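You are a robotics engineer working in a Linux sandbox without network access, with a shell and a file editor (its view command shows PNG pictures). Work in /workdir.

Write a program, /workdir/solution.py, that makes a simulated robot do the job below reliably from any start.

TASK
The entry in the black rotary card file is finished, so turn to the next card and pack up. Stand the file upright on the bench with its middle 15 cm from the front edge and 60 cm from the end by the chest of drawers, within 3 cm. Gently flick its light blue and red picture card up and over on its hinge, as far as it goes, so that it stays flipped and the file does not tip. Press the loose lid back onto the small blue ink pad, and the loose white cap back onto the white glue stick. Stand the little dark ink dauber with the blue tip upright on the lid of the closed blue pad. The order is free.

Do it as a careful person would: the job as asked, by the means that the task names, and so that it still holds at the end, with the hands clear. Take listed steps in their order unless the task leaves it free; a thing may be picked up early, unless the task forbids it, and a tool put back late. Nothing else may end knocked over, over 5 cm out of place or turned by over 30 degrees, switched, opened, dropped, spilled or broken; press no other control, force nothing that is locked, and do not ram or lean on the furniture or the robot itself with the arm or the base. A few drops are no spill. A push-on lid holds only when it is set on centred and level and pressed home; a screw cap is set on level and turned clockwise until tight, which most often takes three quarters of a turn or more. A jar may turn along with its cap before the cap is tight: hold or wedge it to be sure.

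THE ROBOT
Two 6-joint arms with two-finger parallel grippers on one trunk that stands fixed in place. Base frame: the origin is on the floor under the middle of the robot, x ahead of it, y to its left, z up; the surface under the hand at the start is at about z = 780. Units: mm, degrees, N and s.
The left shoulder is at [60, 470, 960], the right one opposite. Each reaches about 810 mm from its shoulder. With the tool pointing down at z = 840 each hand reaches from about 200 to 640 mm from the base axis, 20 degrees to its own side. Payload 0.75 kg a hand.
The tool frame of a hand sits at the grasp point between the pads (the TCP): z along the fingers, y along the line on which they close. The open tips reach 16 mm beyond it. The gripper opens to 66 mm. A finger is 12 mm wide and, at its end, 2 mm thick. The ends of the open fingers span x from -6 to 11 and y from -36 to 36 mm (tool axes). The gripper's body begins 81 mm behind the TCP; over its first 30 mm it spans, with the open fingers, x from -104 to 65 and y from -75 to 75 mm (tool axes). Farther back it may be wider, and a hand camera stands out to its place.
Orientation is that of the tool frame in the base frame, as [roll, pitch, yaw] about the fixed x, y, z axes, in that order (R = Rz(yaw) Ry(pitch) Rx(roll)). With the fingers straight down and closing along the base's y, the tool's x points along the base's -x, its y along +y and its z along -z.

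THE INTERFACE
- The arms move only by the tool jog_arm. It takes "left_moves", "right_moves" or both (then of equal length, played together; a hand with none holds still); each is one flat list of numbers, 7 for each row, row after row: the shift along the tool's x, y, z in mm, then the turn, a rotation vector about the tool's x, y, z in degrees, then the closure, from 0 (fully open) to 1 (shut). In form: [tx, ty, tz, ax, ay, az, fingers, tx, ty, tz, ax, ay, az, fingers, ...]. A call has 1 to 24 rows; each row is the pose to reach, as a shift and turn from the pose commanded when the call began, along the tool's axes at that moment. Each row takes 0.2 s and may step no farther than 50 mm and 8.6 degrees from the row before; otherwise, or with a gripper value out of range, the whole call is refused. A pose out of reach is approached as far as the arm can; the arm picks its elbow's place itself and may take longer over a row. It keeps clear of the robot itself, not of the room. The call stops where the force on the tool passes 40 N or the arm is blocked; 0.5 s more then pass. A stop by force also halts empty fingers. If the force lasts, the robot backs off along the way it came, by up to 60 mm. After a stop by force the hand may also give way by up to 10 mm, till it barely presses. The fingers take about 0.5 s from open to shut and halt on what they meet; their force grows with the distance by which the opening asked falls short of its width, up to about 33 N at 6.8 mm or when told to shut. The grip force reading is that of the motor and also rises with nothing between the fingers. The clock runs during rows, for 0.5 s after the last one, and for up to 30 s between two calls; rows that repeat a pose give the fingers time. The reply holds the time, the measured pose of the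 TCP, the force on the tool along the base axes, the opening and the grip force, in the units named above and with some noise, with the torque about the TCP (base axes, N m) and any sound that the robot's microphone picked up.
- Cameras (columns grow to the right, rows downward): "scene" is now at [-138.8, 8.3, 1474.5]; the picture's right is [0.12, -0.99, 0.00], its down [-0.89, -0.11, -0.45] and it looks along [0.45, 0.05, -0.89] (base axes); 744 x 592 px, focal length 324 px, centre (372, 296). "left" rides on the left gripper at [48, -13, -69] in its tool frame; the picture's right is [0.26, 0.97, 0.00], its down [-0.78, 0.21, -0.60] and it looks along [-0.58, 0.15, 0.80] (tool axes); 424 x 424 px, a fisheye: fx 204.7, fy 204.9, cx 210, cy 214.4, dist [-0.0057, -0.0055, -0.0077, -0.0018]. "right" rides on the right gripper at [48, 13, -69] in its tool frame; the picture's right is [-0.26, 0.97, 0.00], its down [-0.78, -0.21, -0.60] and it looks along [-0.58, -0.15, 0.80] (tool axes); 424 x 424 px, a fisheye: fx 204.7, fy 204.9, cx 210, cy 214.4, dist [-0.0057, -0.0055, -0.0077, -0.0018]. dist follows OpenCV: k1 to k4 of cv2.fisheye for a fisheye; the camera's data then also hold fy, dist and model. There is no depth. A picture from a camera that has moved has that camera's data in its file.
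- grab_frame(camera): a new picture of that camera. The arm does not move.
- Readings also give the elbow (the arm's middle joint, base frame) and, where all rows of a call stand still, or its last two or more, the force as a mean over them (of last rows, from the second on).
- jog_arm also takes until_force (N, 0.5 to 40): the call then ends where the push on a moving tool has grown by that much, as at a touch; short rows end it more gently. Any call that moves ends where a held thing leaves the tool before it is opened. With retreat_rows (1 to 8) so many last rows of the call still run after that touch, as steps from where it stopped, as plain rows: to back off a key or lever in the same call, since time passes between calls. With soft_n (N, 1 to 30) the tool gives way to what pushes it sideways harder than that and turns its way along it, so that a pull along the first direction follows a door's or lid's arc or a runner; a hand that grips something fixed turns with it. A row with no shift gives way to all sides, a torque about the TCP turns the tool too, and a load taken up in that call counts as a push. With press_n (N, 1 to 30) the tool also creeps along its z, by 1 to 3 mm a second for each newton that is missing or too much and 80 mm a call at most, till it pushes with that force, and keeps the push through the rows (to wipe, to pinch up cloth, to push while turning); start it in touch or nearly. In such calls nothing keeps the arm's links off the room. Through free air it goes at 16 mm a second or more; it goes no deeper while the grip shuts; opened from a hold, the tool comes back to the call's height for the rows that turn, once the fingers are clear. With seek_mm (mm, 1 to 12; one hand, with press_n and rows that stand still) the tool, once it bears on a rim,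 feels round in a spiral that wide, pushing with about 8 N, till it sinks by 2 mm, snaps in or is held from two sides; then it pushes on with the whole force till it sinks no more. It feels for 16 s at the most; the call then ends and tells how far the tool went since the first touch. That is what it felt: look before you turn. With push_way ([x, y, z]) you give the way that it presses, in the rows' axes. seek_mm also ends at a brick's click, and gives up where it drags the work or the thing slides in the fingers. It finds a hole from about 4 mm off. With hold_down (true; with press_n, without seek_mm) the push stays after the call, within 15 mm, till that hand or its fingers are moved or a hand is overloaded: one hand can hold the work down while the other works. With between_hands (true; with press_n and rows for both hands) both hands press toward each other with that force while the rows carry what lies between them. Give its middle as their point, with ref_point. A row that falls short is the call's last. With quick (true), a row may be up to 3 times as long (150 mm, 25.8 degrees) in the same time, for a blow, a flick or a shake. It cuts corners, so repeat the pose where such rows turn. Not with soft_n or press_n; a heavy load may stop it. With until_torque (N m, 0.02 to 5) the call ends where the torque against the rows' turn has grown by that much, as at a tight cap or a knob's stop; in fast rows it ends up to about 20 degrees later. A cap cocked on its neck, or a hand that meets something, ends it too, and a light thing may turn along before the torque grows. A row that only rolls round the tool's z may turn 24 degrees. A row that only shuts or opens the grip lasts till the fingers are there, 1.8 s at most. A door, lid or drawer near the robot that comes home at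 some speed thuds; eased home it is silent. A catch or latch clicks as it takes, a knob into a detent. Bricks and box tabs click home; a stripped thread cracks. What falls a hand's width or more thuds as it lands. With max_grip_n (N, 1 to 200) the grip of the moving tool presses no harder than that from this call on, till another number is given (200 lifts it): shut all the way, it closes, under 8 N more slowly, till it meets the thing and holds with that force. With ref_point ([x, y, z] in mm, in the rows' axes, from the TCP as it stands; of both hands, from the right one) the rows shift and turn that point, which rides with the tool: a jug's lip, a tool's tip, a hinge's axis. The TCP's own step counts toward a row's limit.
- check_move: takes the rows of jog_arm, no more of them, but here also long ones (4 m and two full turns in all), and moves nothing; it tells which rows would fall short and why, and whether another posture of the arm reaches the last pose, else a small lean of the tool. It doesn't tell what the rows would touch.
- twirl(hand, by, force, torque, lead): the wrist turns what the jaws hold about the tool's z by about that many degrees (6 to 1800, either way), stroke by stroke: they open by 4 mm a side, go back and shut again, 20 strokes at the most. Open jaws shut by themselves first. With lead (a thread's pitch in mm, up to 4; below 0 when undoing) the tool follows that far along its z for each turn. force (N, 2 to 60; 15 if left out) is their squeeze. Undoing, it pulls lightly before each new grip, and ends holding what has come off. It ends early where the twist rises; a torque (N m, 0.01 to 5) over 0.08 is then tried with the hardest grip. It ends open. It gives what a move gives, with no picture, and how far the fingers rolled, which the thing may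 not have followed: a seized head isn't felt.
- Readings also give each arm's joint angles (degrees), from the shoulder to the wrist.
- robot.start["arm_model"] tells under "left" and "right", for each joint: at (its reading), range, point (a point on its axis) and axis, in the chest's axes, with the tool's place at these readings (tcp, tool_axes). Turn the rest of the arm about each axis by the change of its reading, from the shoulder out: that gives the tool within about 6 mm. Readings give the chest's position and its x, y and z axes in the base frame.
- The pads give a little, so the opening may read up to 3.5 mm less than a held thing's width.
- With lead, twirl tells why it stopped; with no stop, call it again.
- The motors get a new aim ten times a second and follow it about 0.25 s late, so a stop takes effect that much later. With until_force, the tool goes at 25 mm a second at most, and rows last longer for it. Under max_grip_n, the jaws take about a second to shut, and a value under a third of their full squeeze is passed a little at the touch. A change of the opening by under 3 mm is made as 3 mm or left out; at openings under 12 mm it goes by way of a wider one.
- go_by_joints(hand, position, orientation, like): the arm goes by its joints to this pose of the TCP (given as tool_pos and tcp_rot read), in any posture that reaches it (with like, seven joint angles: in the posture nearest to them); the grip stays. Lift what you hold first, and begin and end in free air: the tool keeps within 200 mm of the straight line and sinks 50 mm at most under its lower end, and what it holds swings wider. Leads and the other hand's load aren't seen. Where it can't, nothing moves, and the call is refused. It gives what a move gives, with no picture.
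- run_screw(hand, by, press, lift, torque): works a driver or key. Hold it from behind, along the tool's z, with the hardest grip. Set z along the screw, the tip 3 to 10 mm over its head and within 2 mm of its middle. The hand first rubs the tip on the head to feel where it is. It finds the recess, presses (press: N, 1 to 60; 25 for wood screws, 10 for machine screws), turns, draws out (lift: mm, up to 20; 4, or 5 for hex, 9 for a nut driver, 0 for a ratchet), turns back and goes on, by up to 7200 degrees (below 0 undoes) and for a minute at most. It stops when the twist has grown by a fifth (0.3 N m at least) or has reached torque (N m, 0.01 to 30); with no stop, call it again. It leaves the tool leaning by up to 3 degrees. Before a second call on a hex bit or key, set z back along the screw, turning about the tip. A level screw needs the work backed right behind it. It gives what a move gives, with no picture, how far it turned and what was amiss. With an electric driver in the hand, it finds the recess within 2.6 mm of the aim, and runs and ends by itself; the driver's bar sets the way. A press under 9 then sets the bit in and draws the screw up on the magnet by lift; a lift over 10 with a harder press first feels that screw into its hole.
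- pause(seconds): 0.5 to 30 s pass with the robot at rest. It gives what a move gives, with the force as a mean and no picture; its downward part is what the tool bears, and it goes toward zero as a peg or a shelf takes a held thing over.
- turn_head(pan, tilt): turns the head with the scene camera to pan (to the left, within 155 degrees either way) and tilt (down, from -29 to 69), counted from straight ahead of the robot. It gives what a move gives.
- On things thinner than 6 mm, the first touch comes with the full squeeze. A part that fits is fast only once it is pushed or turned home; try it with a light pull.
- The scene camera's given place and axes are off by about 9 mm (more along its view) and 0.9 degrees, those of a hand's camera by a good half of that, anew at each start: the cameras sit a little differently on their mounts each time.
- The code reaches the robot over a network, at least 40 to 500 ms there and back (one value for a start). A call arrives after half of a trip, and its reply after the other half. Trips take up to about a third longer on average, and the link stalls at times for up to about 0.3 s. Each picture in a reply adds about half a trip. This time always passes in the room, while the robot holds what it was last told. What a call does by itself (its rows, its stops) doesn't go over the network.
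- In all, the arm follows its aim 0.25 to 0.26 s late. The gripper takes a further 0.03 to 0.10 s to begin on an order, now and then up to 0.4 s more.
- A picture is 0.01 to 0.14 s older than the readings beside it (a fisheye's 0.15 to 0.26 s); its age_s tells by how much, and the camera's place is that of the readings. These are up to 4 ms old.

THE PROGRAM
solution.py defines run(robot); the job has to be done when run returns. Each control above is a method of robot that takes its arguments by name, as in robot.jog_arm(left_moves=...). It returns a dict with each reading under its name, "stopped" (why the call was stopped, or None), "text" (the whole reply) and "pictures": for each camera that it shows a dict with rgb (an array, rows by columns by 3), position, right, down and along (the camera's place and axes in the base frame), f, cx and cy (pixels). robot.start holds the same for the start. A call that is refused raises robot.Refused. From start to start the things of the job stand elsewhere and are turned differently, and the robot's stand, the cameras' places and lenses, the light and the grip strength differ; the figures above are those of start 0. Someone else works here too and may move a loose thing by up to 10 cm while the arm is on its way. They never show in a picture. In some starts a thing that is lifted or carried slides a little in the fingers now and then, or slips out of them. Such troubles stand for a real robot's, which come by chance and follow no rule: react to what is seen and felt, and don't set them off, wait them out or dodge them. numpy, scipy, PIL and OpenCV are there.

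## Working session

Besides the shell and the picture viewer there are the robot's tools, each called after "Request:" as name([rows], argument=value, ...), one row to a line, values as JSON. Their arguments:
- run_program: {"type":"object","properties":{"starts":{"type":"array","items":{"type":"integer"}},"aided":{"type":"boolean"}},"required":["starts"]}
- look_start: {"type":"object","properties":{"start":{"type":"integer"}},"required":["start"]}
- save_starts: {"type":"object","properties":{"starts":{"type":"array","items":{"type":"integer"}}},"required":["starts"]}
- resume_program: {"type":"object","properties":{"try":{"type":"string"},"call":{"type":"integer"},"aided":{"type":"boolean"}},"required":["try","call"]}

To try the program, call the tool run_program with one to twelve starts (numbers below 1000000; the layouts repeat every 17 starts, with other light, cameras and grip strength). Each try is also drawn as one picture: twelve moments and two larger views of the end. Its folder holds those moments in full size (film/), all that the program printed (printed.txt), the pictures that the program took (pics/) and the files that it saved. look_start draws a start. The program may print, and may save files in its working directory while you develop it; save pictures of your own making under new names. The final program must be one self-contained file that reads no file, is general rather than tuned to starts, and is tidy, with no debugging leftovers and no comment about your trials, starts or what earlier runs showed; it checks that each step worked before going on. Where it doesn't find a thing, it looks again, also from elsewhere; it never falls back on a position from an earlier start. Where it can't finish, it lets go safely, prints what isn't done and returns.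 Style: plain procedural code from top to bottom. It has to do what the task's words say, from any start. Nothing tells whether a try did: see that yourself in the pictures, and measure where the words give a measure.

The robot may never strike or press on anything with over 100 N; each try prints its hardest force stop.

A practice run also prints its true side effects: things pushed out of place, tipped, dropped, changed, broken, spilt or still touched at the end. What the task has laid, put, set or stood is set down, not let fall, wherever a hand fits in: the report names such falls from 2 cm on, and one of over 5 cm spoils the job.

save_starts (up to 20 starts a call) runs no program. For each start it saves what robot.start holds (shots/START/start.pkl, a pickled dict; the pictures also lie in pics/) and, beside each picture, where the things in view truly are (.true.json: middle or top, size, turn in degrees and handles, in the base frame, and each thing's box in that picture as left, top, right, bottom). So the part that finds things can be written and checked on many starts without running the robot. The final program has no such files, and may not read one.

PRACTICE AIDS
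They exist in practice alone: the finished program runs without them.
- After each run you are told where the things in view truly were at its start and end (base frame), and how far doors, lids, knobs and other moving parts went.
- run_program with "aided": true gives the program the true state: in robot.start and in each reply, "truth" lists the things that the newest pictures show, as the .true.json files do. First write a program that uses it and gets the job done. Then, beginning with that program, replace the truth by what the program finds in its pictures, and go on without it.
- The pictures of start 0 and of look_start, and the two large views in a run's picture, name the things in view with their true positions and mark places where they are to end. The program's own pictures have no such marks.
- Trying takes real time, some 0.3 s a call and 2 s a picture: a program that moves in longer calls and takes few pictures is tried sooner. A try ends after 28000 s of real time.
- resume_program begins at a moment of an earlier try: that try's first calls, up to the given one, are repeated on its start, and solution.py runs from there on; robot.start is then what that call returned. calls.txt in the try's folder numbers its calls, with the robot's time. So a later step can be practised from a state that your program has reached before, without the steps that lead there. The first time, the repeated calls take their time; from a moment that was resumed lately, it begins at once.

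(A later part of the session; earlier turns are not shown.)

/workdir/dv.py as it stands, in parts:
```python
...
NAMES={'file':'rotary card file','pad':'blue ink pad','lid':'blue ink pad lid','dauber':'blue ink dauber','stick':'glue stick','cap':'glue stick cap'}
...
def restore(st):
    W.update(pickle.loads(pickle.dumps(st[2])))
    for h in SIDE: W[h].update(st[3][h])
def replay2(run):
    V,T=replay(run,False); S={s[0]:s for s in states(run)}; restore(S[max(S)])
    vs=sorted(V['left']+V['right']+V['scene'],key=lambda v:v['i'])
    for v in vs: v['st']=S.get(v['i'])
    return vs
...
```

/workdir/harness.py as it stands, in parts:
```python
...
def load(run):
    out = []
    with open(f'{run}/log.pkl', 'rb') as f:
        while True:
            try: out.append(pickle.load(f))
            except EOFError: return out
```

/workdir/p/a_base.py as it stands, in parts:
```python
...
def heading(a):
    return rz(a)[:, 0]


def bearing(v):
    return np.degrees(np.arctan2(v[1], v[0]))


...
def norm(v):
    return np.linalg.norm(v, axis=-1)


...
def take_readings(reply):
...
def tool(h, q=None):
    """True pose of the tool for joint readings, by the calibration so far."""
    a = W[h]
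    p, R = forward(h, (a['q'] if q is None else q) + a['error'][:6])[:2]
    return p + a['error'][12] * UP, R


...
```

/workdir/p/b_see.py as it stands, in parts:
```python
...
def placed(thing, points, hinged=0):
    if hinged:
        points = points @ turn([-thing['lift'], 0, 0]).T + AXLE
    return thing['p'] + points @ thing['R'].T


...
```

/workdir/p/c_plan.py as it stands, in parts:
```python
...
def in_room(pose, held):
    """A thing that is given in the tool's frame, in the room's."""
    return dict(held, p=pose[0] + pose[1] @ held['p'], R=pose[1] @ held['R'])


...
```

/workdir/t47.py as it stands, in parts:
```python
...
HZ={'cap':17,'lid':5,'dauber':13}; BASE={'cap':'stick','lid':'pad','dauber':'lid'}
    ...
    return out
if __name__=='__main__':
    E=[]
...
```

Request:
run_program(starts=[62,63,64,65,66,67,69,70,74,75,77,84], aided=true)

```text
start 62: the program ran to its end; ended at 410 s after 211 calls; force stops 0; side effects: none; picture: runs/012_start62/film.png
truly, at the start (base frame, mm): rotary card file middle [543.0, -97.0, 817.0], turned -23.0 degrees; bench front strip top [360.0, 280.0, 780.0], turned -90.0 degrees; front art card middle [536.0, -114.0, 846.0], turned to 0.0 degrees (shut 0.0, open -138.0); blue ink pad middle [555.0, 280.0, 786.0], turned -175.0 degrees; glue stick middle [436.0, -322.0, 833.0], turned -105.0 degrees; blue ink dauber middle [463.0, 366.0, 793.0], turned -8.0 degrees; blue ink pad lid middle [400.0, 220.0, 785.0], turned -90.0 degrees; glue stick cap middle [380.0, -170.0, 797.0], turned -90.0 degrees; back art card middle [557.0, -64.0, 851.0], turned to -0.0 degrees (shut 0.0, open 138.0); card file knob middle [548.0, -87.0, 824.0], turned to -0.0 degrees (shut 0.0, open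 360.0); bottom tape strip middle [688.0, 263.0, 783.0], turned -90.0 degrees
truly, at the end (base frame, mm): rotary card file middle [379.0, 50.0, 817.0], turned 2.0 degrees; bench front strip top [360.0, 280.0, 780.0], turned -90.0 degrees; front art card middle [378.0, 85.0, 853.0], turned to -138.0 degrees (shut 0.0, open -138.0); blue ink pad middle [555.0, 280.0, 786.0], turned -175.0 degrees; glue stick middle [437.0, -321.0, 833.0], turned -108.0 degrees; blue ink dauber middle [555.0, 280.0, 812.0], turned -18.0 degrees; blue ink pad lid middle [555.0, 280.0, 794.0], turned 5.0 degrees; glue stick cap middle [437.0, -321.0, 886.0], turned -119.0 degrees; black marker middle [553.0, 552.0, 788.0], turned -137.0 degrees; ochre paint tube cap middle [613.0, 610.0, 799.0], turned 118.0 degrees
truly, parts that move: front art card turns from 0 (shut) to -138 (open) degrees: 0 at the start, -138 to 0 on the way, -138 at the end; back art card turns from 0 (shut) to 138 (open) degrees: -0 at the start, -0 to -0 on the way, -0 at the end; card file knob turns from 0 (shut) to 360 (open) degrees: -0 at the start, -2.3 to -0 on the way, -2.3 at the end; water mister pump slides from 0 (shut) to 6 (open) mm: -0 at the start, -0 to -0 on the way, -0 at the end
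Setback: the right arm was stopped: stopped in row 7 (right hand): the held thing left the tool; the commanded pose is now the measured one
All done.

start 63: the program ran to its end; ended at 494 s after 222 calls; force stops 0; side effects: none; picture: runs/012_start63/film.png
truly, at the start (base frame, mm): rotary card file middle [512.0, 8.0, 817.0], turned 67.0 degrees; bench front strip top [360.0, 280.0, 780.0], turned -90.0 degrees; front art card middle [529.0, 1.0, 846.0], turned to 0.0 degrees (shut 0.0, open -138.0); blue ink pad middle [458.0, 201.0, 786.0], turned -77.0 degrees; glue stick middle [583.0, -163.0, 833.0], turned 96.0 degrees; blue ink dauber middle [402.0, 319.0, 793.0], turned -59.0 degrees; blue ink pad lid middle [400.0, 220.0, 785.0], turned -90.0 degrees; glue stick cap middle [380.0, -170.0, 797.0], turned -90.0 degrees; back art card middle [479.0, 22.0, 851.0], turned to -0.0 degrees (shut 0.0, open 138.0); card file knob middle [502.0, 12.0, 824.0], turned to -0.0 degrees (shut 0.0, open 360.0); wet wipes pack middle [667.0, -162.0, 788.0], turned -84.0 degrees
truly, at the end (base frame, mm): rotary card file middle [380.0, 55.0, 817.0], turned 136.0 degrees; bench front strip top [360.0, 280.0, 780.0], turned -90.0 degrees; front art card middle [355.0, 29.0, 852.0], turned to -138.0 degrees (shut 0.0, open -138.0); blue ink pad middle [458.0, 200.0, 786.0], turned -77.0 degrees; glue stick middle [582.0, -164.0, 833.0], turned 97.0 degrees; blue ink dauber middle [459.0, 199.0, 812.0], turned -76.0 degrees; blue ink pad lid middle [458.0, 200.0, 794.0], turned -77.0 degrees; black marker middle [553.0, 552.0, 788.0], turned -137.0 degrees; glue stick cap middle [582.0, -164.0, 886.0], turned -41.0 degrees; ochre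 paint tube cap middle [613.0, 610.0, 799.0], turned 118.0 degrees
truly, parts that move: front art card turns from 0 (shut) to -138 (open) degrees: 0 at the start, -138 to 0 on the way, -138 at the end; back art card turns from 0 (shut) to 138 (open) degrees: -0 at the start, -0 to -0 on the way, -0 at the end; card file knob turns from 0 (shut) to 360 (open) degrees: -0 at the start, -2.9 to -0 on the way, -2.9 at the end; water mister pump slides from 0 (shut) to 6 (open) mm: -0 at the start, -0 to -0 on the way, -0 at the end; punch button slides from 0 (shut) to 4 (open) mm: -0 at the start, -0 to -0 on the way, -0 at the end
Setback: the capped was not found
All done.

start 64: the program ran to its end; ended at 472 s after 178 calls; force stops 0; side effects: none; picture: runs/012_start64/film.png
truly, at the start (base frame, mm): rotary card file middle [535.0, -38.0, 817.0], turned 110.0 degrees; bench front strip top [360.0, 330.0, 780.0], turned -90.0 degrees; front art card middle [552.0, -32.0, 846.0], turned to 0.0 degrees (shut 0.0, open -138.0); blue ink pad middle [535.0, 148.0, 786.0], turned 76.0 degrees; glue stick middle [516.0, -162.0, 833.0], turned 55.0 degrees; blue ink dauber middle [375.0, 374.0, 793.0], turned -82.0 degrees; blue ink pad lid middle [400.0, 270.0, 785.0], turned -90.0 degrees; glue stick cap middle [380.0, -120.0, 797.0], turned -90.0 degrees; back art card middle [501.0, -50.0, 851.0], turned to -0.0 degrees (shut 0.0, open 138.0); card file knob middle [525.0, -42.0, 824.0], turned to -0.0 degrees (shut 0.0, open 360.0); wet wipes pack middle [667.0, -112.0, 788.0], turned -84.0 degrees; manila tag middle [675.0, -315.0, 780.0], turned -94.0 degrees; kraft card middle [670.0, -435.0, 780.0], turned -87.0 degrees
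truly, at the end (base frame, mm): rotary card file middle [383.0, 102.0, 817.0], turned 164.0 degrees; bench front strip top [360.0, 330.0, 780.0], turned -90.0 degrees; front art card middle [373.0, 68.0, 852.0], turned to -138.0 degrees (shut 0.0, open -138.0); blue ink pad middle [534.0, 149.0, 786.0], turned 75.0 degrees; glue stick middle [517.0, -162.0, 833.0], turned 55.0 degrees; blue ink dauber middle [539.0, 141.0, 812.0], turned 43.0 degrees; blue ink pad lid middle [534.0, 149.0, 794.0], turned -105.0 degrees; glue stick cap middle [517.0, -162.0, 886.0], turned -105.0 degrees; black marker middle [553.0, 602.0, 788.0], turned -137.0 degrees; card file knob middle [380.0, 92.0, 824.0], turned to -3.6 degrees (shut 0.0, open 360.0)
truly, parts that move: front art card turns from 0 (shut) to -138 (open) degrees: 0 at the start, -138 to 0 on the way, -138 at the end; back art card turns from 0 (shut) to 138 (open) degrees: -0 at the start, -0 to -0 on the way, -0 at the end; card file knob turns from 0 (shut) to 360 (open) degrees: -0 at the start, -3.6 to -0 on the way, -3.6 at the end; water mister pump slides from 0 (shut) to 6 (open) mm: -0 at the start, -0 to -0 on the way, -0 at the end
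All done.

start 65: the program ran to its end; ended at 420 s after 178 calls; force stops 0; side effects: none; picture: runs/012_start65/film.png
truly, at the start (base frame, mm): rotary card file middle [539.0, 70.0, 817.0], turned -84.0 degrees; bench front strip top [360.0, 280.0, 780.0], turned -90.0 degrees; front art card middle [521.0, 68.0, 846.0], turned to 0.0 degrees (shut 0.0, open -138.0); blue ink pad middle [538.0, 184.0, 786.0], turned 21.0 degrees; glue stick middle [471.0, -178.0, 833.0], turned -151.0 degrees; blue ink dauber middle [478.0, 278.0, 793.0], turned 91.0 degrees; blue ink pad lid middle [400.0, 220.0, 785.0], turned -90.0 degrees; glue stick cap middle [380.0, -170.0, 797.0], turned -90.0 degrees; back art card middle [575.0, 74.0, 851.0], turned to -0.0 degrees (shut 0.0, open 138.0); card file knob middle [550.0, 71.0, 824.0], turned to -0.0 degrees (shut 0.0, open 360.0)
truly, at the end (base frame, mm): rotary card file middle [384.0, 51.0, 817.0], turned -72.0 degrees; bench front strip top [360.0, 280.0, 780.0], turned -90.0 degrees; front art card middle [418.0, 62.0, 853.0], turned to -138.0 degrees (shut 0.0, open -138.0); blue ink pad middle [538.0, 184.0, 786.0], turned 20.0 degrees; glue stick middle [471.0, -178.0, 833.0], turned -151.0 degrees; blue ink dauber middle [538.0, 184.0, 812.0], turned 82.0 degrees; blue ink pad lid middle [538.0, 184.0, 794.0], turned 20.0 degrees; glue stick cap middle [471.0, -178.0, 886.0], turned -101.0 degrees; black marker middle [553.0, 552.0, 788.0], turned -137.0 degrees; ochre paint tube cap middle [613.0, 610.0, 799.0], turned 118.0 degrees
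truly, parts that move: front art card turns from 0 (shut) to -138 (open) degrees: 0 at the start, -138 to 0 on the way, -138 at the end; back art card turns from 0 (shut) to 138 (open) degrees: -0 at the start, -0 to -0 on the way, -0 at the end; card file knob turns from 0 (shut) to 360 (open) degrees: -0 at the start, -2.3 to 1.7 on the way, -2.3 at the end; water mister pump slides from 0 (shut) to 6 (open) mm: -0 at the start, -0 to -0 on the way, -0 at the end
All done.

start 66: the program ran to its end; ended at 416 s after 179 calls; force stops 0; side effects: none; picture: runs/012_start66/film.png
truly, at the start (base frame, mm): rotary card file middle [474.0, -66.0, 817.0], turned -134.0 degrees; bench front strip top [360.0, 280.0, 780.0], turned -90.0 degrees; front art card middle [461.0, -54.0, 846.0], turned to 0.0 degrees (shut 0.0, open -138.0); blue ink pad middle [511.0, 158.0, 786.0], turned -143.0 degrees; glue stick middle [463.0, -243.0, 833.0], turned -76.0 degrees; blue ink dauber middle [354.0, 225.0, 793.0], turned 142.0 degrees; blue ink pad lid middle [400.0, 220.0, 785.0], turned -90.0 degrees; glue stick cap middle [380.0, -170.0, 797.0], turned -90.0 degrees; back art card middle [500.0, -91.0, 851.0], turned to -0.0 degrees (shut 0.0, open 138.0); card file knob middle [482.0, -74.0, 824.0], turned to -0.0 degrees (shut 0.0, open 360.0); wet wipes pack middle [667.0, -161.0, 788.0], turned -84.0 degrees; bottom tape strip middle [688.0, 263.0, 783.0], turned -90.0 degrees
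truly, at the end (base frame, mm): rotary card file middle [375.0, 57.0, 817.0], turned -75.0 degrees; bench front strip top [360.0, 280.0, 780.0], turned -90.0 degrees; front art card middle [409.0, 66.0, 854.0], turned to -138.0 degrees (shut 0.0, open -138.0); blue ink pad middle [512.0, 158.0, 786.0], turned -144.0 degrees; glue stick middle [463.0, -243.0, 833.0], turned -77.0 degrees; blue ink dauber middle [511.0, 159.0, 812.0], turned -95.0 degrees; blue ink pad lid middle [512.0, 158.0, 794.0], turned -144.0 degrees; glue stick cap middle [463.0, -243.0, 886.0], turned -104.0 degrees; black marker middle [553.0, 552.0, 788.0], turned -137.0 degrees; ochre paint tube cap middle [613.0, 610.0, 799.0], turned 118.0 degrees
truly, parts that move: front art card turns from 0 (shut) to -138 (open) degrees: 0 at the start, -138 to 0 on the way, -138 at the end; back art card turns from 0 (shut) to 138 (open) degrees: -0 at the start, -0 to -0 on the way, -0 at the end; card file knob turns from 0 (shut) to 360 (open) degrees: -0 at the start, -0.3 to 2.7 on the way, -0.3 at the end; water mister pump slides from 0 (shut) to 6 (open) mm: -0 at the start, -0 to -0 on the way, -0 at the end; punch button slides from 0 (shut) to 4 (open) mm: -0 at the start, -0 to -0 on the way, -0 at the end
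All done.

start 67: the program ran to its end; ended at 381 s after 166 calls; force stops 0; side effects: none; picture: runs/012_start67/film.png
truly, at the start (base frame, mm): rotary card file middle [500.0, -54.0, 817.0], turned 171.0 degrees; bench front strip top [410.0, 280.0, 780.0], turned -90.0 degrees; front art card middle [502.0, -37.0, 846.0], turned to 0.0 degrees (shut 0.0, open -138.0); blue ink pad middle [577.0, 196.0, 786.0], turned 136.0 degrees; glue stick middle [604.0, -299.0, 833.0], turned 117.0 degrees; blue ink dauber middle [490.0, 316.0, 793.0], turned 38.0 degrees; blue ink pad lid middle [450.0, 220.0, 785.0], turned -90.0 degrees; back art card middle [494.0, -90.0, 851.0], turned to -0.0 degrees (shut 0.0, open 138.0); card file knob middle [498.0, -65.0, 824.0], turned to -0.0 degrees (shut 0.0, open 360.0); glue stick cap middle [430.0, -170.0, 797.0], turned -90.0 degrees
truly, at the end (base frame, mm): rotary card file middle [428.0, 45.0, 817.0], turned 167.0 degrees; bench front strip top [410.0, 280.0, 780.0], turned -90.0 degrees; front art card middle [420.0, 10.0, 852.0], turned to -138.0 degrees (shut 0.0, open -138.0); blue ink pad middle [577.0, 195.0, 786.0], turned 136.0 degrees; glue stick middle [604.0, -299.0, 833.0], turned 116.0 degrees; blue ink dauber middle [577.0, 195.0, 812.0], turned -66.0 degrees; blue ink pad lid middle [577.0, 195.0, 794.0], turned -45.0 degrees; glue stick cap middle [604.0, -299.0, 886.0], turned -92.0 degrees; black marker middle [603.0, 552.0, 788.0], turned -137.0 degrees
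truly, parts that move: front art card turns from 0 (shut) to -138 (open) degrees: 0 at the start, -138 to 0 on the way, -138 at the end; back art card turns from 0 (shut) to 138 (open) degrees: -0 at the start, -0 to -0 on the way, -0 at the end; card file knob turns from 0 (shut) to 360 (open) degrees: -0 at the start, -4.9 to -0 on the way, -4.9 at the end; water mister pump slides from 0 (shut) to 6 (open) mm: -0 at the start, -0 to -0 on the way, -0 at the end; punch button slides from 0 (shut) to 4 (open) mm: -0 at the start, -0 to -0 on the way, -0 at the end
All done.

start 69: the program ran to its end; ended at 364 s after 178 calls; force stops 0; side effects: none; picture: runs/012_start69/film.png
truly, at the start (base frame, mm): rotary card file middle [422.0, 6.0, 817.0], turned -114.0 degrees; bench front strip top [360.0, 330.0, 780.0], turned -90.0 degrees; front art card middle [406.0, 13.0, 846.0], turned to 0.0 degrees (shut 0.0, open -138.0); blue ink pad middle [458.0, 383.0, 786.0], turned -103.0 degrees; glue stick middle [514.0, -95.0, 833.0], turned -175.0 degrees; blue ink dauber middle [457.0, 485.0, 793.0], turned -96.0 degrees; blue ink pad lid middle [400.0, 270.0, 785.0], turned -90.0 degrees; glue stick cap middle [380.0, -120.0, 797.0], turned -90.0 degrees; back art card middle [455.0, -9.0, 851.0], turned to -0.0 degrees (shut 0.0, open 138.0); card file knob middle [432.0, 1.0, 824.0], turned to -0.0 degrees (shut 0.0, open 360.0)
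truly, at the end (base frame, mm): rotary card file middle [380.0, 98.0, 817.0], turned -59.0 degrees; bench front strip top [360.0, 330.0, 780.0], turned -90.0 degrees; front art card middle [411.0, 117.0, 850.0], turned to -138.0 degrees (shut 0.0, open -138.0); blue ink pad middle [458.0, 384.0, 786.0], turned -103.0 degrees; glue stick middle [514.0, -95.0, 833.0], turned -175.0 degrees; blue ink dauber middle [459.0, 384.0, 812.0], turned -110.0 degrees; blue ink pad lid middle [458.0, 384.0, 794.0], turned -103.0 degrees; black marker middle [553.0, 602.0, 788.0], turned -137.0 degrees; back art card middle [412.0, 117.0, 847.0], turned to -0.0 degrees (shut 0.0, open 138.0); card file knob middle [387.0, 102.0, 824.0], turned to -8.5 degrees (shut 0.0, open 360.0)
truly, parts that move: front art card turns from 0 (shut) to -138 (open) degrees: 0 at the start, -138 to 0 on the way, -138 at the end; back art card turns from 0 (shut) to 138 (open) degrees: -0 at the start, -0 to -0 on the way, -0 at the end; card file knob turns from 0 (shut) to 360 (open) degrees: -0 at the start, -8.5 to -0 on the way, -8.5 at the end; water mister pump slides from 0 (shut) to 6 (open) mm: -0 at the start, -0 to -0 on the way, -0 at the end
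All done.

start 70: the program ran to its end; ended at 425 s after 203 calls; force stops 1, the hardest at 40 N; side effects: none; picture: runs/012_start70/film.png
truly, at the start (base frame, mm): rotary card file middle [566.0, -169.0, 817.0], turned -87.0 degrees; bench front strip top [360.0, 280.0, 780.0], turned -90.0 degrees; front art card middle [548.0, -170.0, 846.0], turned to 0.0 degrees (shut 0.0, open -138.0); blue ink pad middle [520.0, 233.0, 786.0], turned -133.0 degrees; glue stick middle [480.0, -134.0, 833.0], turned -105.0 degrees; blue ink dauber middle [325.0, 281.0, 793.0], turned 46.0 degrees; blue ink pad lid middle [400.0, 220.0, 785.0], turned -90.0 degrees; glue stick cap middle [380.0, -170.0, 797.0], turned -90.0 degrees; back art card middle [602.0, -167.0, 851.0], turned to -0.0 degrees (shut 0.0, open 138.0); card file knob middle [577.0, -168.0, 824.0], turned to -0.0 degrees (shut 0.0, open 360.0)
truly, at the end (base frame, mm): rotary card file middle [380.0, 50.0, 817.0], turned -75.0 degrees; bench front strip top [360.0, 280.0, 780.0], turned -90.0 degrees; front art card middle [415.0, 59.0, 852.0], turned to -138.0 degrees (shut 0.0, open -138.0); blue ink pad middle [520.0, 233.0, 786.0], turned -134.0 degrees; glue stick middle [480.0, -135.0, 833.0], turned -100.0 degrees; blue ink dauber middle [521.0, 232.0, 812.0], turned 61.0 degrees; blue ink pad lid middle [520.0, 233.0, 794.0], turned -134.0 degrees; black marker middle [553.0, 552.0, 788.0], turned -137.0 degrees; glue stick cap middle [480.0, -135.0, 886.0], turned -70.0 degrees
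truly, parts that move: front art card turns from 0 (shut) to -138 (open) degrees: 0 at the start, -138 to 0 on the way, -138 at the end; back art card turns from 0 (shut) to 138 (open) degrees: -0 at the start, -0 to -0 on the way, -0 at the end; card file knob turns from 0 (shut) to 360 (open) degrees: -0 at the start, -4 to 0.2 on the way, -4 at the end; water mister pump slides from 0 (shut) to 6 (open) mm: -0 at the start, -0 to -0 on the way, -0 at the end
Setback: the right arm was stopped: stopped in row 4 (right hand): the force on the tool passed its limit at 40 N (the readings are from after the stop); the commanded pose is now the measured one
All done.

start 74: the program ran to its end; ended at 386 s after 175 calls; force stops 0; side effects: none; picture: runs/012_start74/film.png
truly, at the start (base frame, mm): rotary card file middle [458.0, -100.0, 817.0], turned 0.0 degrees; bench front strip top [360.0, 280.0, 780.0], turned -90.0 degrees; front art card middle [458.0, -118.0, 846.0], turned to 0.0 degrees (shut 0.0, open -138.0); blue ink pad middle [473.0, 116.0, 786.0], turned 95.0 degrees; glue stick middle [499.0, -312.0, 833.0], turned 123.0 degrees; blue ink dauber middle [364.0, 306.0, 793.0], turned -86.0 degrees; blue ink pad lid middle [400.0, 220.0, 785.0], turned -90.0 degrees; glue stick cap middle [380.0, -170.0, 797.0], turned -90.0 degrees; back art card middle [458.0, -64.0, 851.0], turned to -0.0 degrees (shut 0.0, open 138.0); card file knob middle [458.0, -89.0, 824.0], turned to -0.0 degrees (shut 0.0, open 360.0); wet wipes pack middle [667.0, -162.0, 788.0], turned -84.0 degrees; manila tag middle [675.0, -365.0, 780.0], turned -94.0 degrees
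truly, at the end (base frame, mm): rotary card file middle [379.0, 51.0, 817.0], turned -75.0 degrees; bench front strip top [360.0, 280.0, 780.0], turned -90.0 degrees; front art card middle [413.0, 60.0, 852.0], turned to -138.0 degrees (shut 0.0, open -138.0); blue ink pad middle [471.0, 115.0, 786.0], turned 96.0 degrees; glue stick middle [499.0, -312.0, 833.0], turned 123.0 degrees; blue ink dauber middle [472.0, 114.0, 812.0], turned 9.0 degrees; blue ink pad lid middle [471.0, 115.0, 794.0], turned 95.0 degrees; glue stick cap middle [499.0, -312.0, 886.0], turned -119.0 degrees; black marker middle [553.0, 552.0, 788.0], turned -137.0 degrees; ochre paint tube cap middle [613.0, 610.0, 799.0], turned 118.0 degrees
truly, parts that move: front art card turns from 0 (shut) to -138 (open) degrees: 0 at the start, -138 to 0 on the way, -138 at the end; back art card turns from 0 (shut) to 138 (open) degrees: -0 at the start, -0 to -0 on the way, -0 at the end; card file knob turns from 0 (shut) to 360 (open) degrees: -0 at the start, -3.3 to 0.7 on the way, -3.3 at the end; water mister pump slides from 0 (shut) to 6 (open) mm: -0 at the start, -0 to -0 on the way, -0 at the end; punch button slides from 0 (shut) to 4 (open) mm: -0 at the start, -0 to -0 on the way, -0 at the end
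All done.

start 75: the program ran to its end; ended at 355 s after 165 calls; force stops 0; side effects: none; picture: runs/012_start75/film.png
truly, at the start (base frame, mm): rotary card file middle [478.0, 98.0, 817.0], turned -18.0 degrees; bench front strip top [360.0, 330.0, 780.0], turned -90.0 degrees; front art card middle [472.0, 81.0, 846.0], turned to 0.0 degrees (shut 0.0, open -138.0); blue ink pad middle [510.0, 202.0, 786.0], turned 61.0 degrees; glue stick middle [441.0, -133.0, 833.0], turned -164.0 degrees; blue ink dauber middle [436.0, 371.0, 793.0], turned -22.0 degrees; blue ink pad lid middle [400.0, 270.0, 785.0], turned -90.0 degrees; back art card middle [489.0, 133.0, 851.0], turned to -0.0 degrees (shut 0.0, open 138.0); card file knob middle [481.0, 109.0, 824.0], turned to -0.0 degrees (shut 0.0, open 360.0); glue stick cap middle [380.0, -120.0, 797.0], turned -90.0 degrees; bottom tape strip middle [688.0, 313.0, 783.0], turned -90.0 degrees
truly, at the end (base frame, mm): rotary card file middle [382.0, 97.0, 817.0], turned -59.0 degrees; bench front strip top [360.0, 330.0, 780.0], turned -90.0 degrees; front art card middle [413.0, 115.0, 851.0], turned to -138.0 degrees (shut 0.0, open -138.0); blue ink pad middle [510.0, 202.0, 786.0], turned 61.0 degrees; glue stick middle [441.0, -134.0, 833.0], turned -164.0 degrees; blue ink dauber middle [510.0, 202.0, 812.0], turned 69.0 degrees; blue ink pad lid middle [510.0, 202.0, 794.0], turned -120.0 degrees; glue stick cap middle [441.0, -134.0, 886.0], turned -92.0 degrees; black marker middle [553.0, 602.0, 788.0], turned -137.0 degrees; back art card middle [414.0, 116.0, 848.0], turned to -0.0 degrees (shut 0.0, open 138.0); card file knob middle [390.0, 102.0, 824.0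], turned to -5.8 degrees (shut 0.0, open 360.0)
truly, parts that move: front art card turns from 0 (shut) to -138 (open) degrees: 0 at the start, -138 to 0 on the way, -138 at the end; back art card turns from 0 (shut) to 138 (open) degrees: -0 at the start, -0 to -0 on the way, -0 at the end; card file knob turns from 0 (shut) to 360 (open) degrees: -0 at the start, -5.8 to 0.3 on the way, -5.8 at the end; water mister pump slides from 0 (shut) to 6 (open) mm: -0 at the start, -0 to -0 on the way, -0 at the end
All done.

start 77: the program ran to its end; ended at 396 s after 195 calls; force stops 0; side effects: none; picture: runs/012_start77/film.png
truly, at the start (base frame, mm): rotary card file middle [528.0, 132.0, 817.0], turned -4.0 degrees; bench front strip top [360.0, 380.0, 780.0], turned -90.0 degrees; front art card middle [527.0, 114.0, 846.0], turned to 0.0 degrees (shut 0.0, open -138.0); blue ink pad middle [538.0, 378.0, 786.0], turned 91.0 degrees; glue stick middle [441.0, -19.0, 833.0], turned 150.0 degrees; blue ink dauber middle [435.0, 441.0, 793.0], turned 6.0 degrees; blue ink pad lid middle [400.0, 320.0, 785.0], turned -90.0 degrees; glue stick cap middle [380.0, -70.0, 797.0], turned -90.0 degrees; back art card middle [531.0, 168.0, 851.0], turned to -0.0 degrees (shut 0.0, open 138.0); card file knob middle [529.0, 143.0, 824.0], turned to -0.0 degrees (shut 0.0, open 360.0); wet wipes pack middle [667.0, -62.0, 788.0], turned -84.0 degrees
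truly, at the end (base frame, mm): rotary card file middle [378.0, 143.0, 817.0], turned -45.0 degrees; bench front strip top [360.0, 380.0, 780.0], turned -90.0 degrees; front art card middle [403.0, 168.0, 853.0], turned to -138.0 degrees (shut 0.0, open -138.0); blue ink pad middle [537.0, 378.0, 786.0], turned 91.0 degrees; glue stick middle [442.0, -19.0, 833.0], turned 150.0 degrees; blue ink dauber middle [537.0, 377.0, 812.0], turned 10.0 degrees; blue ink pad lid middle [537.0, 378.0, 794.0], turned -89.0 degrees; card file knob middle [386.0, 151.0, 824.0], turned to -1.6 degrees (shut 0.0, open 360.0); black marker middle [553.0, 652.0, 788.0], turned -137.0 degrees
truly, parts that move: front art card turns from 0 (shut) to -138 (open) degrees: 0 at the start, -138 to 0 on the way, -138 at the end; back art card turns from 0 (shut) to 138 (open) degrees: -0 at the start, -0 to -0 on the way, -0 at the end; card file knob turns from 0 (shut) to 360 (open) degrees: -0 at the start, -1.6 to 0.6 on the way, -1.6 at the end; water mister pump slides from 0 (shut) to 6 (open) mm: -0 at the start, -0 to -0 on the way, -0 at the end
All done.

start 84: the program ran to its end; ended at 426 s after 211 calls; force stops 0; side effects: none; picture: runs/012_start84/film.png
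truly, at the start (base frame, mm): rotary card file middle [500.0, -54.0, 817.0], turned 171.0 degrees; bench front strip top [410.0, 280.0, 780.0], turned -90.0 degrees; front art card middle [502.0, -37.0, 846.0], turned to 0.0 degrees (shut 0.0, open -138.0); blue ink pad middle [577.0, 196.0, 786.0], turned 136.0 degrees; glue stick middle [604.0, -299.0, 833.0], turned 117.0 degrees; blue ink dauber middle [490.0, 316.0, 793.0], turned 38.0 degrees; blue ink pad lid middle [450.0, 220.0, 785.0], turned -90.0 degrees; back art card middle [494.0, -90.0, 851.0], turned to -0.0 degrees (shut 0.0, open 138.0); glue stick cap middle [430.0, -170.0, 797.0], turned -90.0 degrees; card file knob middle [498.0, -65.0, 824.0], turned to -0.0 degrees (shut 0.0, open 360.0)
truly, at the end (base frame, mm): rotary card file middle [428.0, 52.0, 817.0], turned 165.0 degrees; bench front strip top [410.0, 280.0, 780.0], turned -90.0 degrees; front art card middle [419.0, 17.0, 852.0], turned to -138.0 degrees (shut 0.0, open -138.0); blue ink pad middle [576.0, 196.0, 786.0], turned 136.0 degrees; glue stick middle [605.0, -299.0, 833.0], turned 116.0 degrees; blue ink dauber middle [575.0, 197.0, 812.0], turned -7.0 degrees; blue ink pad lid middle [576.0, 196.0, 794.0], turned -44.0 degrees; glue stick cap middle [605.0, -299.0, 886.0], turned -76.0 degrees; black marker middle [603.0, 552.0, 788.0], turned -137.0 degrees
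truly, parts that move: front art card turns from 0 (shut) to -138 (open) degrees: 0 at the start, -138 to 0 on the way, -138 at the end; back art card turns from 0 (shut) to 138 (open) degrees: -0 at the start, -0 to -0 on the way, -0 at the end; card file knob turns from 0 (shut) to 360 (open) degrees: -0 at the start, -5 to -0 on the way, -5 at the end
All done.
```

```bash
cd /workdir; grep -B2 -A8 "left the tool" runs/012_start62/dbg.txt | cut -c1-150 | head -14; echo; grep -A3 "snap_on (right" runs/012_start63/dbg.txt | cut -c1-150; echo; tail -7 runs/012_start64/dbg.txt | cut -c1-170; echo;  grep -B4 -A4 "passed its limit" runs/012_start70/dbg.txt | cut -c1-150 | head -12; cat > t62.py <<'E'
from t47 import *
def pecks(run,name='cap'):
    vs=replay2(run); L=load(run); s=''
    for k,v in enumerate(vs):
        if not v['st'] or v['hand']=='scene': continue
        h=v['hand']; held=v['st'][3][h]['held']
        if not held or held['name']!=name or BASE[name] not in v['st'][2]['things']: continue
        restore(v['st']); b=W['things'][BASE[name]]; take_readings(L[v['i']-1][2]); 
        if norm((in_room(tool(h),held)['p']-b['p'])[:2])>8: continue
        y=heading(bearing(tool(h)[1][:,1])); F=np.column_stack([np.cross(y,UP),y,UP])
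        T=v['T']; c=np.array(T[NAMES[name]]['centre'],float); tb=np.array(T[NAMES[BASE[name]]]['centre'],float)
        pose=tool(h,v['q']); relc=(placed(in_room(pose,held),UP*HZ[name])-c-(b['p']+{'cap':53,'lid':6}[name]*UP-tb))@F
        s+=' t%d rel%s'%(np.degrees(np.arcsin(pose[1][:,2]@F[:,0])).round(),relc); hi=True
        for n,kw,x in L[v['i']+1:vs[k+1]['i']]:
            take_readings(x); t=in_room(tool(h),held); d=(t['p']-b['p']-UP*STACKS[name][1])@F-relc
            lim=STACKS[name][2]-2
            if hi and d[2]<lim: s+=' %s'%d
            hi=d[2]>lim
            if 'snap' in x.get('heard',''): s+=' SNAP %dN %s'%(x[h+'_force'][2],d); break
    print(run[-10:],s)
if __name__=='__main__':
    for run in sorted(glob.glob(f'runs/{sys.argv[1]}_*')): pecks(run,*sys.argv[2:])
E
python t62.py 012
```

```text
 37 120.8 look (right file ([502.2 -82.  863.2] R)) -> True <file [547.8 -92.7 781. ] r[  0.    0.  -22.4] L12.1 s0.53>
 46 132.7 take (right file ([501.6 -84.2 864. ] R) 21 200 7) -> None 20.0
 47 135.0    follow [503.9 -79.9 890.8] [-8.1 -5.  -1.2] 0.0 None stopped in row 7 (right hand): the held thing left the tool; the commanded pose is n
 47 135.0 TROUBLE the right arm was stopped: stopped in row 7 (right hand): the held thing left the tool; the commanded pose is now the measured one
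 47 135.0 recover (left) -> None 
 50 139.9 let_go (right) -> None 
 50 139.9 recover (right) -> None 
 50 139.9 plan_carry (<file [555.7 -85.7 780. ] r[  0.    0.  -23.2] L12.3 s0.53>) -> (3.21 right (-1 1 -30) 0) 
 54 155.2 look (right file ([507.5 -81.4 860. ] R)) -> True <file [545.8 -86.3 780.7] r[  0.    0.  -13.7] L12.2 s0.58>
 67 173.3 take (right file ([497.5 -90.  860.7] R) 21 200 7) -> None 20.0
 80 195.5 let_go (right 780.00) -> None 
 82 197.3 look (right file ([335.3  37.1 860. ] R)) -> True <file [382.   53.8 780.2] r[0.  0.  0.3] L12.3 s0.48>

110 267.4 snap_on (right cap ([ 571.8 -170.6  904.1] R)) -> True 
113 272.7 let_go (right 868.50) -> None 
174 417.7 TROUBLE the capped was not found
174 417.7 plan_stack (<lid [396.5 215.2 780.2] r[-0.   0.  89.6] L0.0 s0.97>) -> (0.54 left 270 0) 

133 341.7 plan_stack (<dauber [374.  375.4 779.7] r[-0.  -0.   0.1] L0.0 s0.98>) -> (1.61 left 345 -24) 
136 350.2 look (left dauber ([383.1 373.  802.4] R)) -> True <dauber [374.  375.3 779.7] r[0.  0.  0.1] L0.0 s1.00>
143 362.4 take (left dauber ([383.1 372.9 802.4] R) 17 15) -> None 15.9
166 439.2 hunt (lid) -> <lid [534.  150.2 788.3] r[ 0.   0.  75.8] L0.0 s0.83> 
166 439.2 look (left lid ([531.3 160.3 822.2] R)) -> True <lid [534.  150.2 788.3] r[ 0.   0.  75.8] L0.0 s0.83>
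174 459.4 let_go (left 798.50) -> None 
176 461.2 look (left dauber ([532.  157.8 821.9] R)) -> True <dauber [537.7 143.5 798.2] r[  0.    0.  120.8] L0.0 s1.00>

 33  81.1 plan_carry (<file [ 579.8 -167.5  780. ] r[  0.   -0.  -86.4] L9.6 s0.59>) -> (5.58 right (1 1 -30) 285) 
 38 130.2 look (right file ([ 567.7 -214.4  859.9] R)) -> True <file [ 580.8 -167.2  780.2] r[  0.    0.  -86.6] L12.8 s0.57>
 50 147.1 take (right file ([ 568.5 -214.   860.1] R) 21 200 7) -> None 19.8
 55 160.2    follow [408.6  24.  861.1] [-11.  -20.1  -2.4] 19.8 None stopped in row 4 (right hand): the force on the tool passed its limit at 40 N (t
 55 160.2 TROUBLE the right arm was stopped: stopped in row 4 (right hand): the force on the tool passed its limit at 40 N (the readings are from afte
 55 160.2 recover (left) -> None 
 67 181.9 let_go (right 780.00) -> None 
 67 181.9 recover (right) -> None 
 67 181.9 plan_carry (<file [401.2  57.1 780. ] r[  0.    0.  -74.3] L12.3 s0.57>) -> (1.04 left (-1 0 0) 285) 
12_start62  t0 rel[ 0.3 -0.6  1.1] [ 1.5 -0.1 10.4] [ 3.1 -0.1  9.7] [-1.9  1.2  5.4] SNAP 16N [-3.8 -0.3 -2.1]
12_start63  t24 rel[ 1.7  0.1 -1.2] [  2.3   0.2  11.2] [ 1.7  0.2  8.4] SNAP 8N [-1.2  0.1  0.0]
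12_start64  t12 rel[ 0.1 -0.2 -0.5] [-0.1  0.3  7.6] SNAP 17N [ 0.5  0.1  0.8]
12_start65  t12 rel[ 1.1 -0.5 -0.2] [-0.4  0.3  8.8] SNAP 17N [-1.4  0.8  0.9]
12_start66  t0 rel[ 1.6 -0.7 -1.2] [-0.5  0.5  7.3] SNAP 12N [-1.6  1.1  1.3]
12_start67  t24 rel[ 1.5  0.4 -0.2] [-0.4 -0.2  6.3] SNAP 13N [-0.5 -0.1 -0.0]
12_start69  t24 rel[-0.7  1.3  0.9] [ 3.8 -1.5 10.7] [ 5.7 -0.7 10.3] [ 3.0 -0.3 10.1] [ 2.3  0.1  5.9] SNAP 13N [ 1.3 -0.3 -0.3]
12_start70  t12 rel[ 1.0  0.2 -1.1] [-1.7  0.7  5.3] SNAP 13N [-0.6  0.1  0.6]
12_start74  t0 rel[-0.5  0.9  1.0] [ 0.1 -0.8  5.2] SNAP 12N [ 1.3 -0.8 -0.2]
12_start75  t12 rel[ 1.5 -0.1  0.2] [-1.5 -0.2  6.0] SNAP 15N [-2.0 -0.1  1.0]
12_start77  t24 rel[ 3.2 -0.5 -0.0] [-0.1  0.3 10.8] [ 1.0 -0.2 11.0] [-1.3 -0.1 10.6] [-2.5  1.2 10.9] [-1.4 -0.4 10.6] [  2.7   0.4  11.0] t24 rel[ 2.8 -0.7  0.1] [-0.9  0.9 10.5] [ 0.7  0.9  7.4] SNAP 15N [-0.5  0.4 -0.4]
12_start84  t24 rel[ 2.0  1.0 -0.1] [ 0.4 -1.0 11.5] [  3.6   1.1  11.6] [-0.0 -0.2 11.5] [  2.0   0.7  11.4] [ 1.5 -0.3 11.7] [  4.5   0.1  11.1] t24 rel[ 2.1  0.3 -0.8] [ 1.2 -0.6 11.9] [ 1.3  0.1  7.6] SNAP 9N [ 0.0 -0.5  0.4]
```

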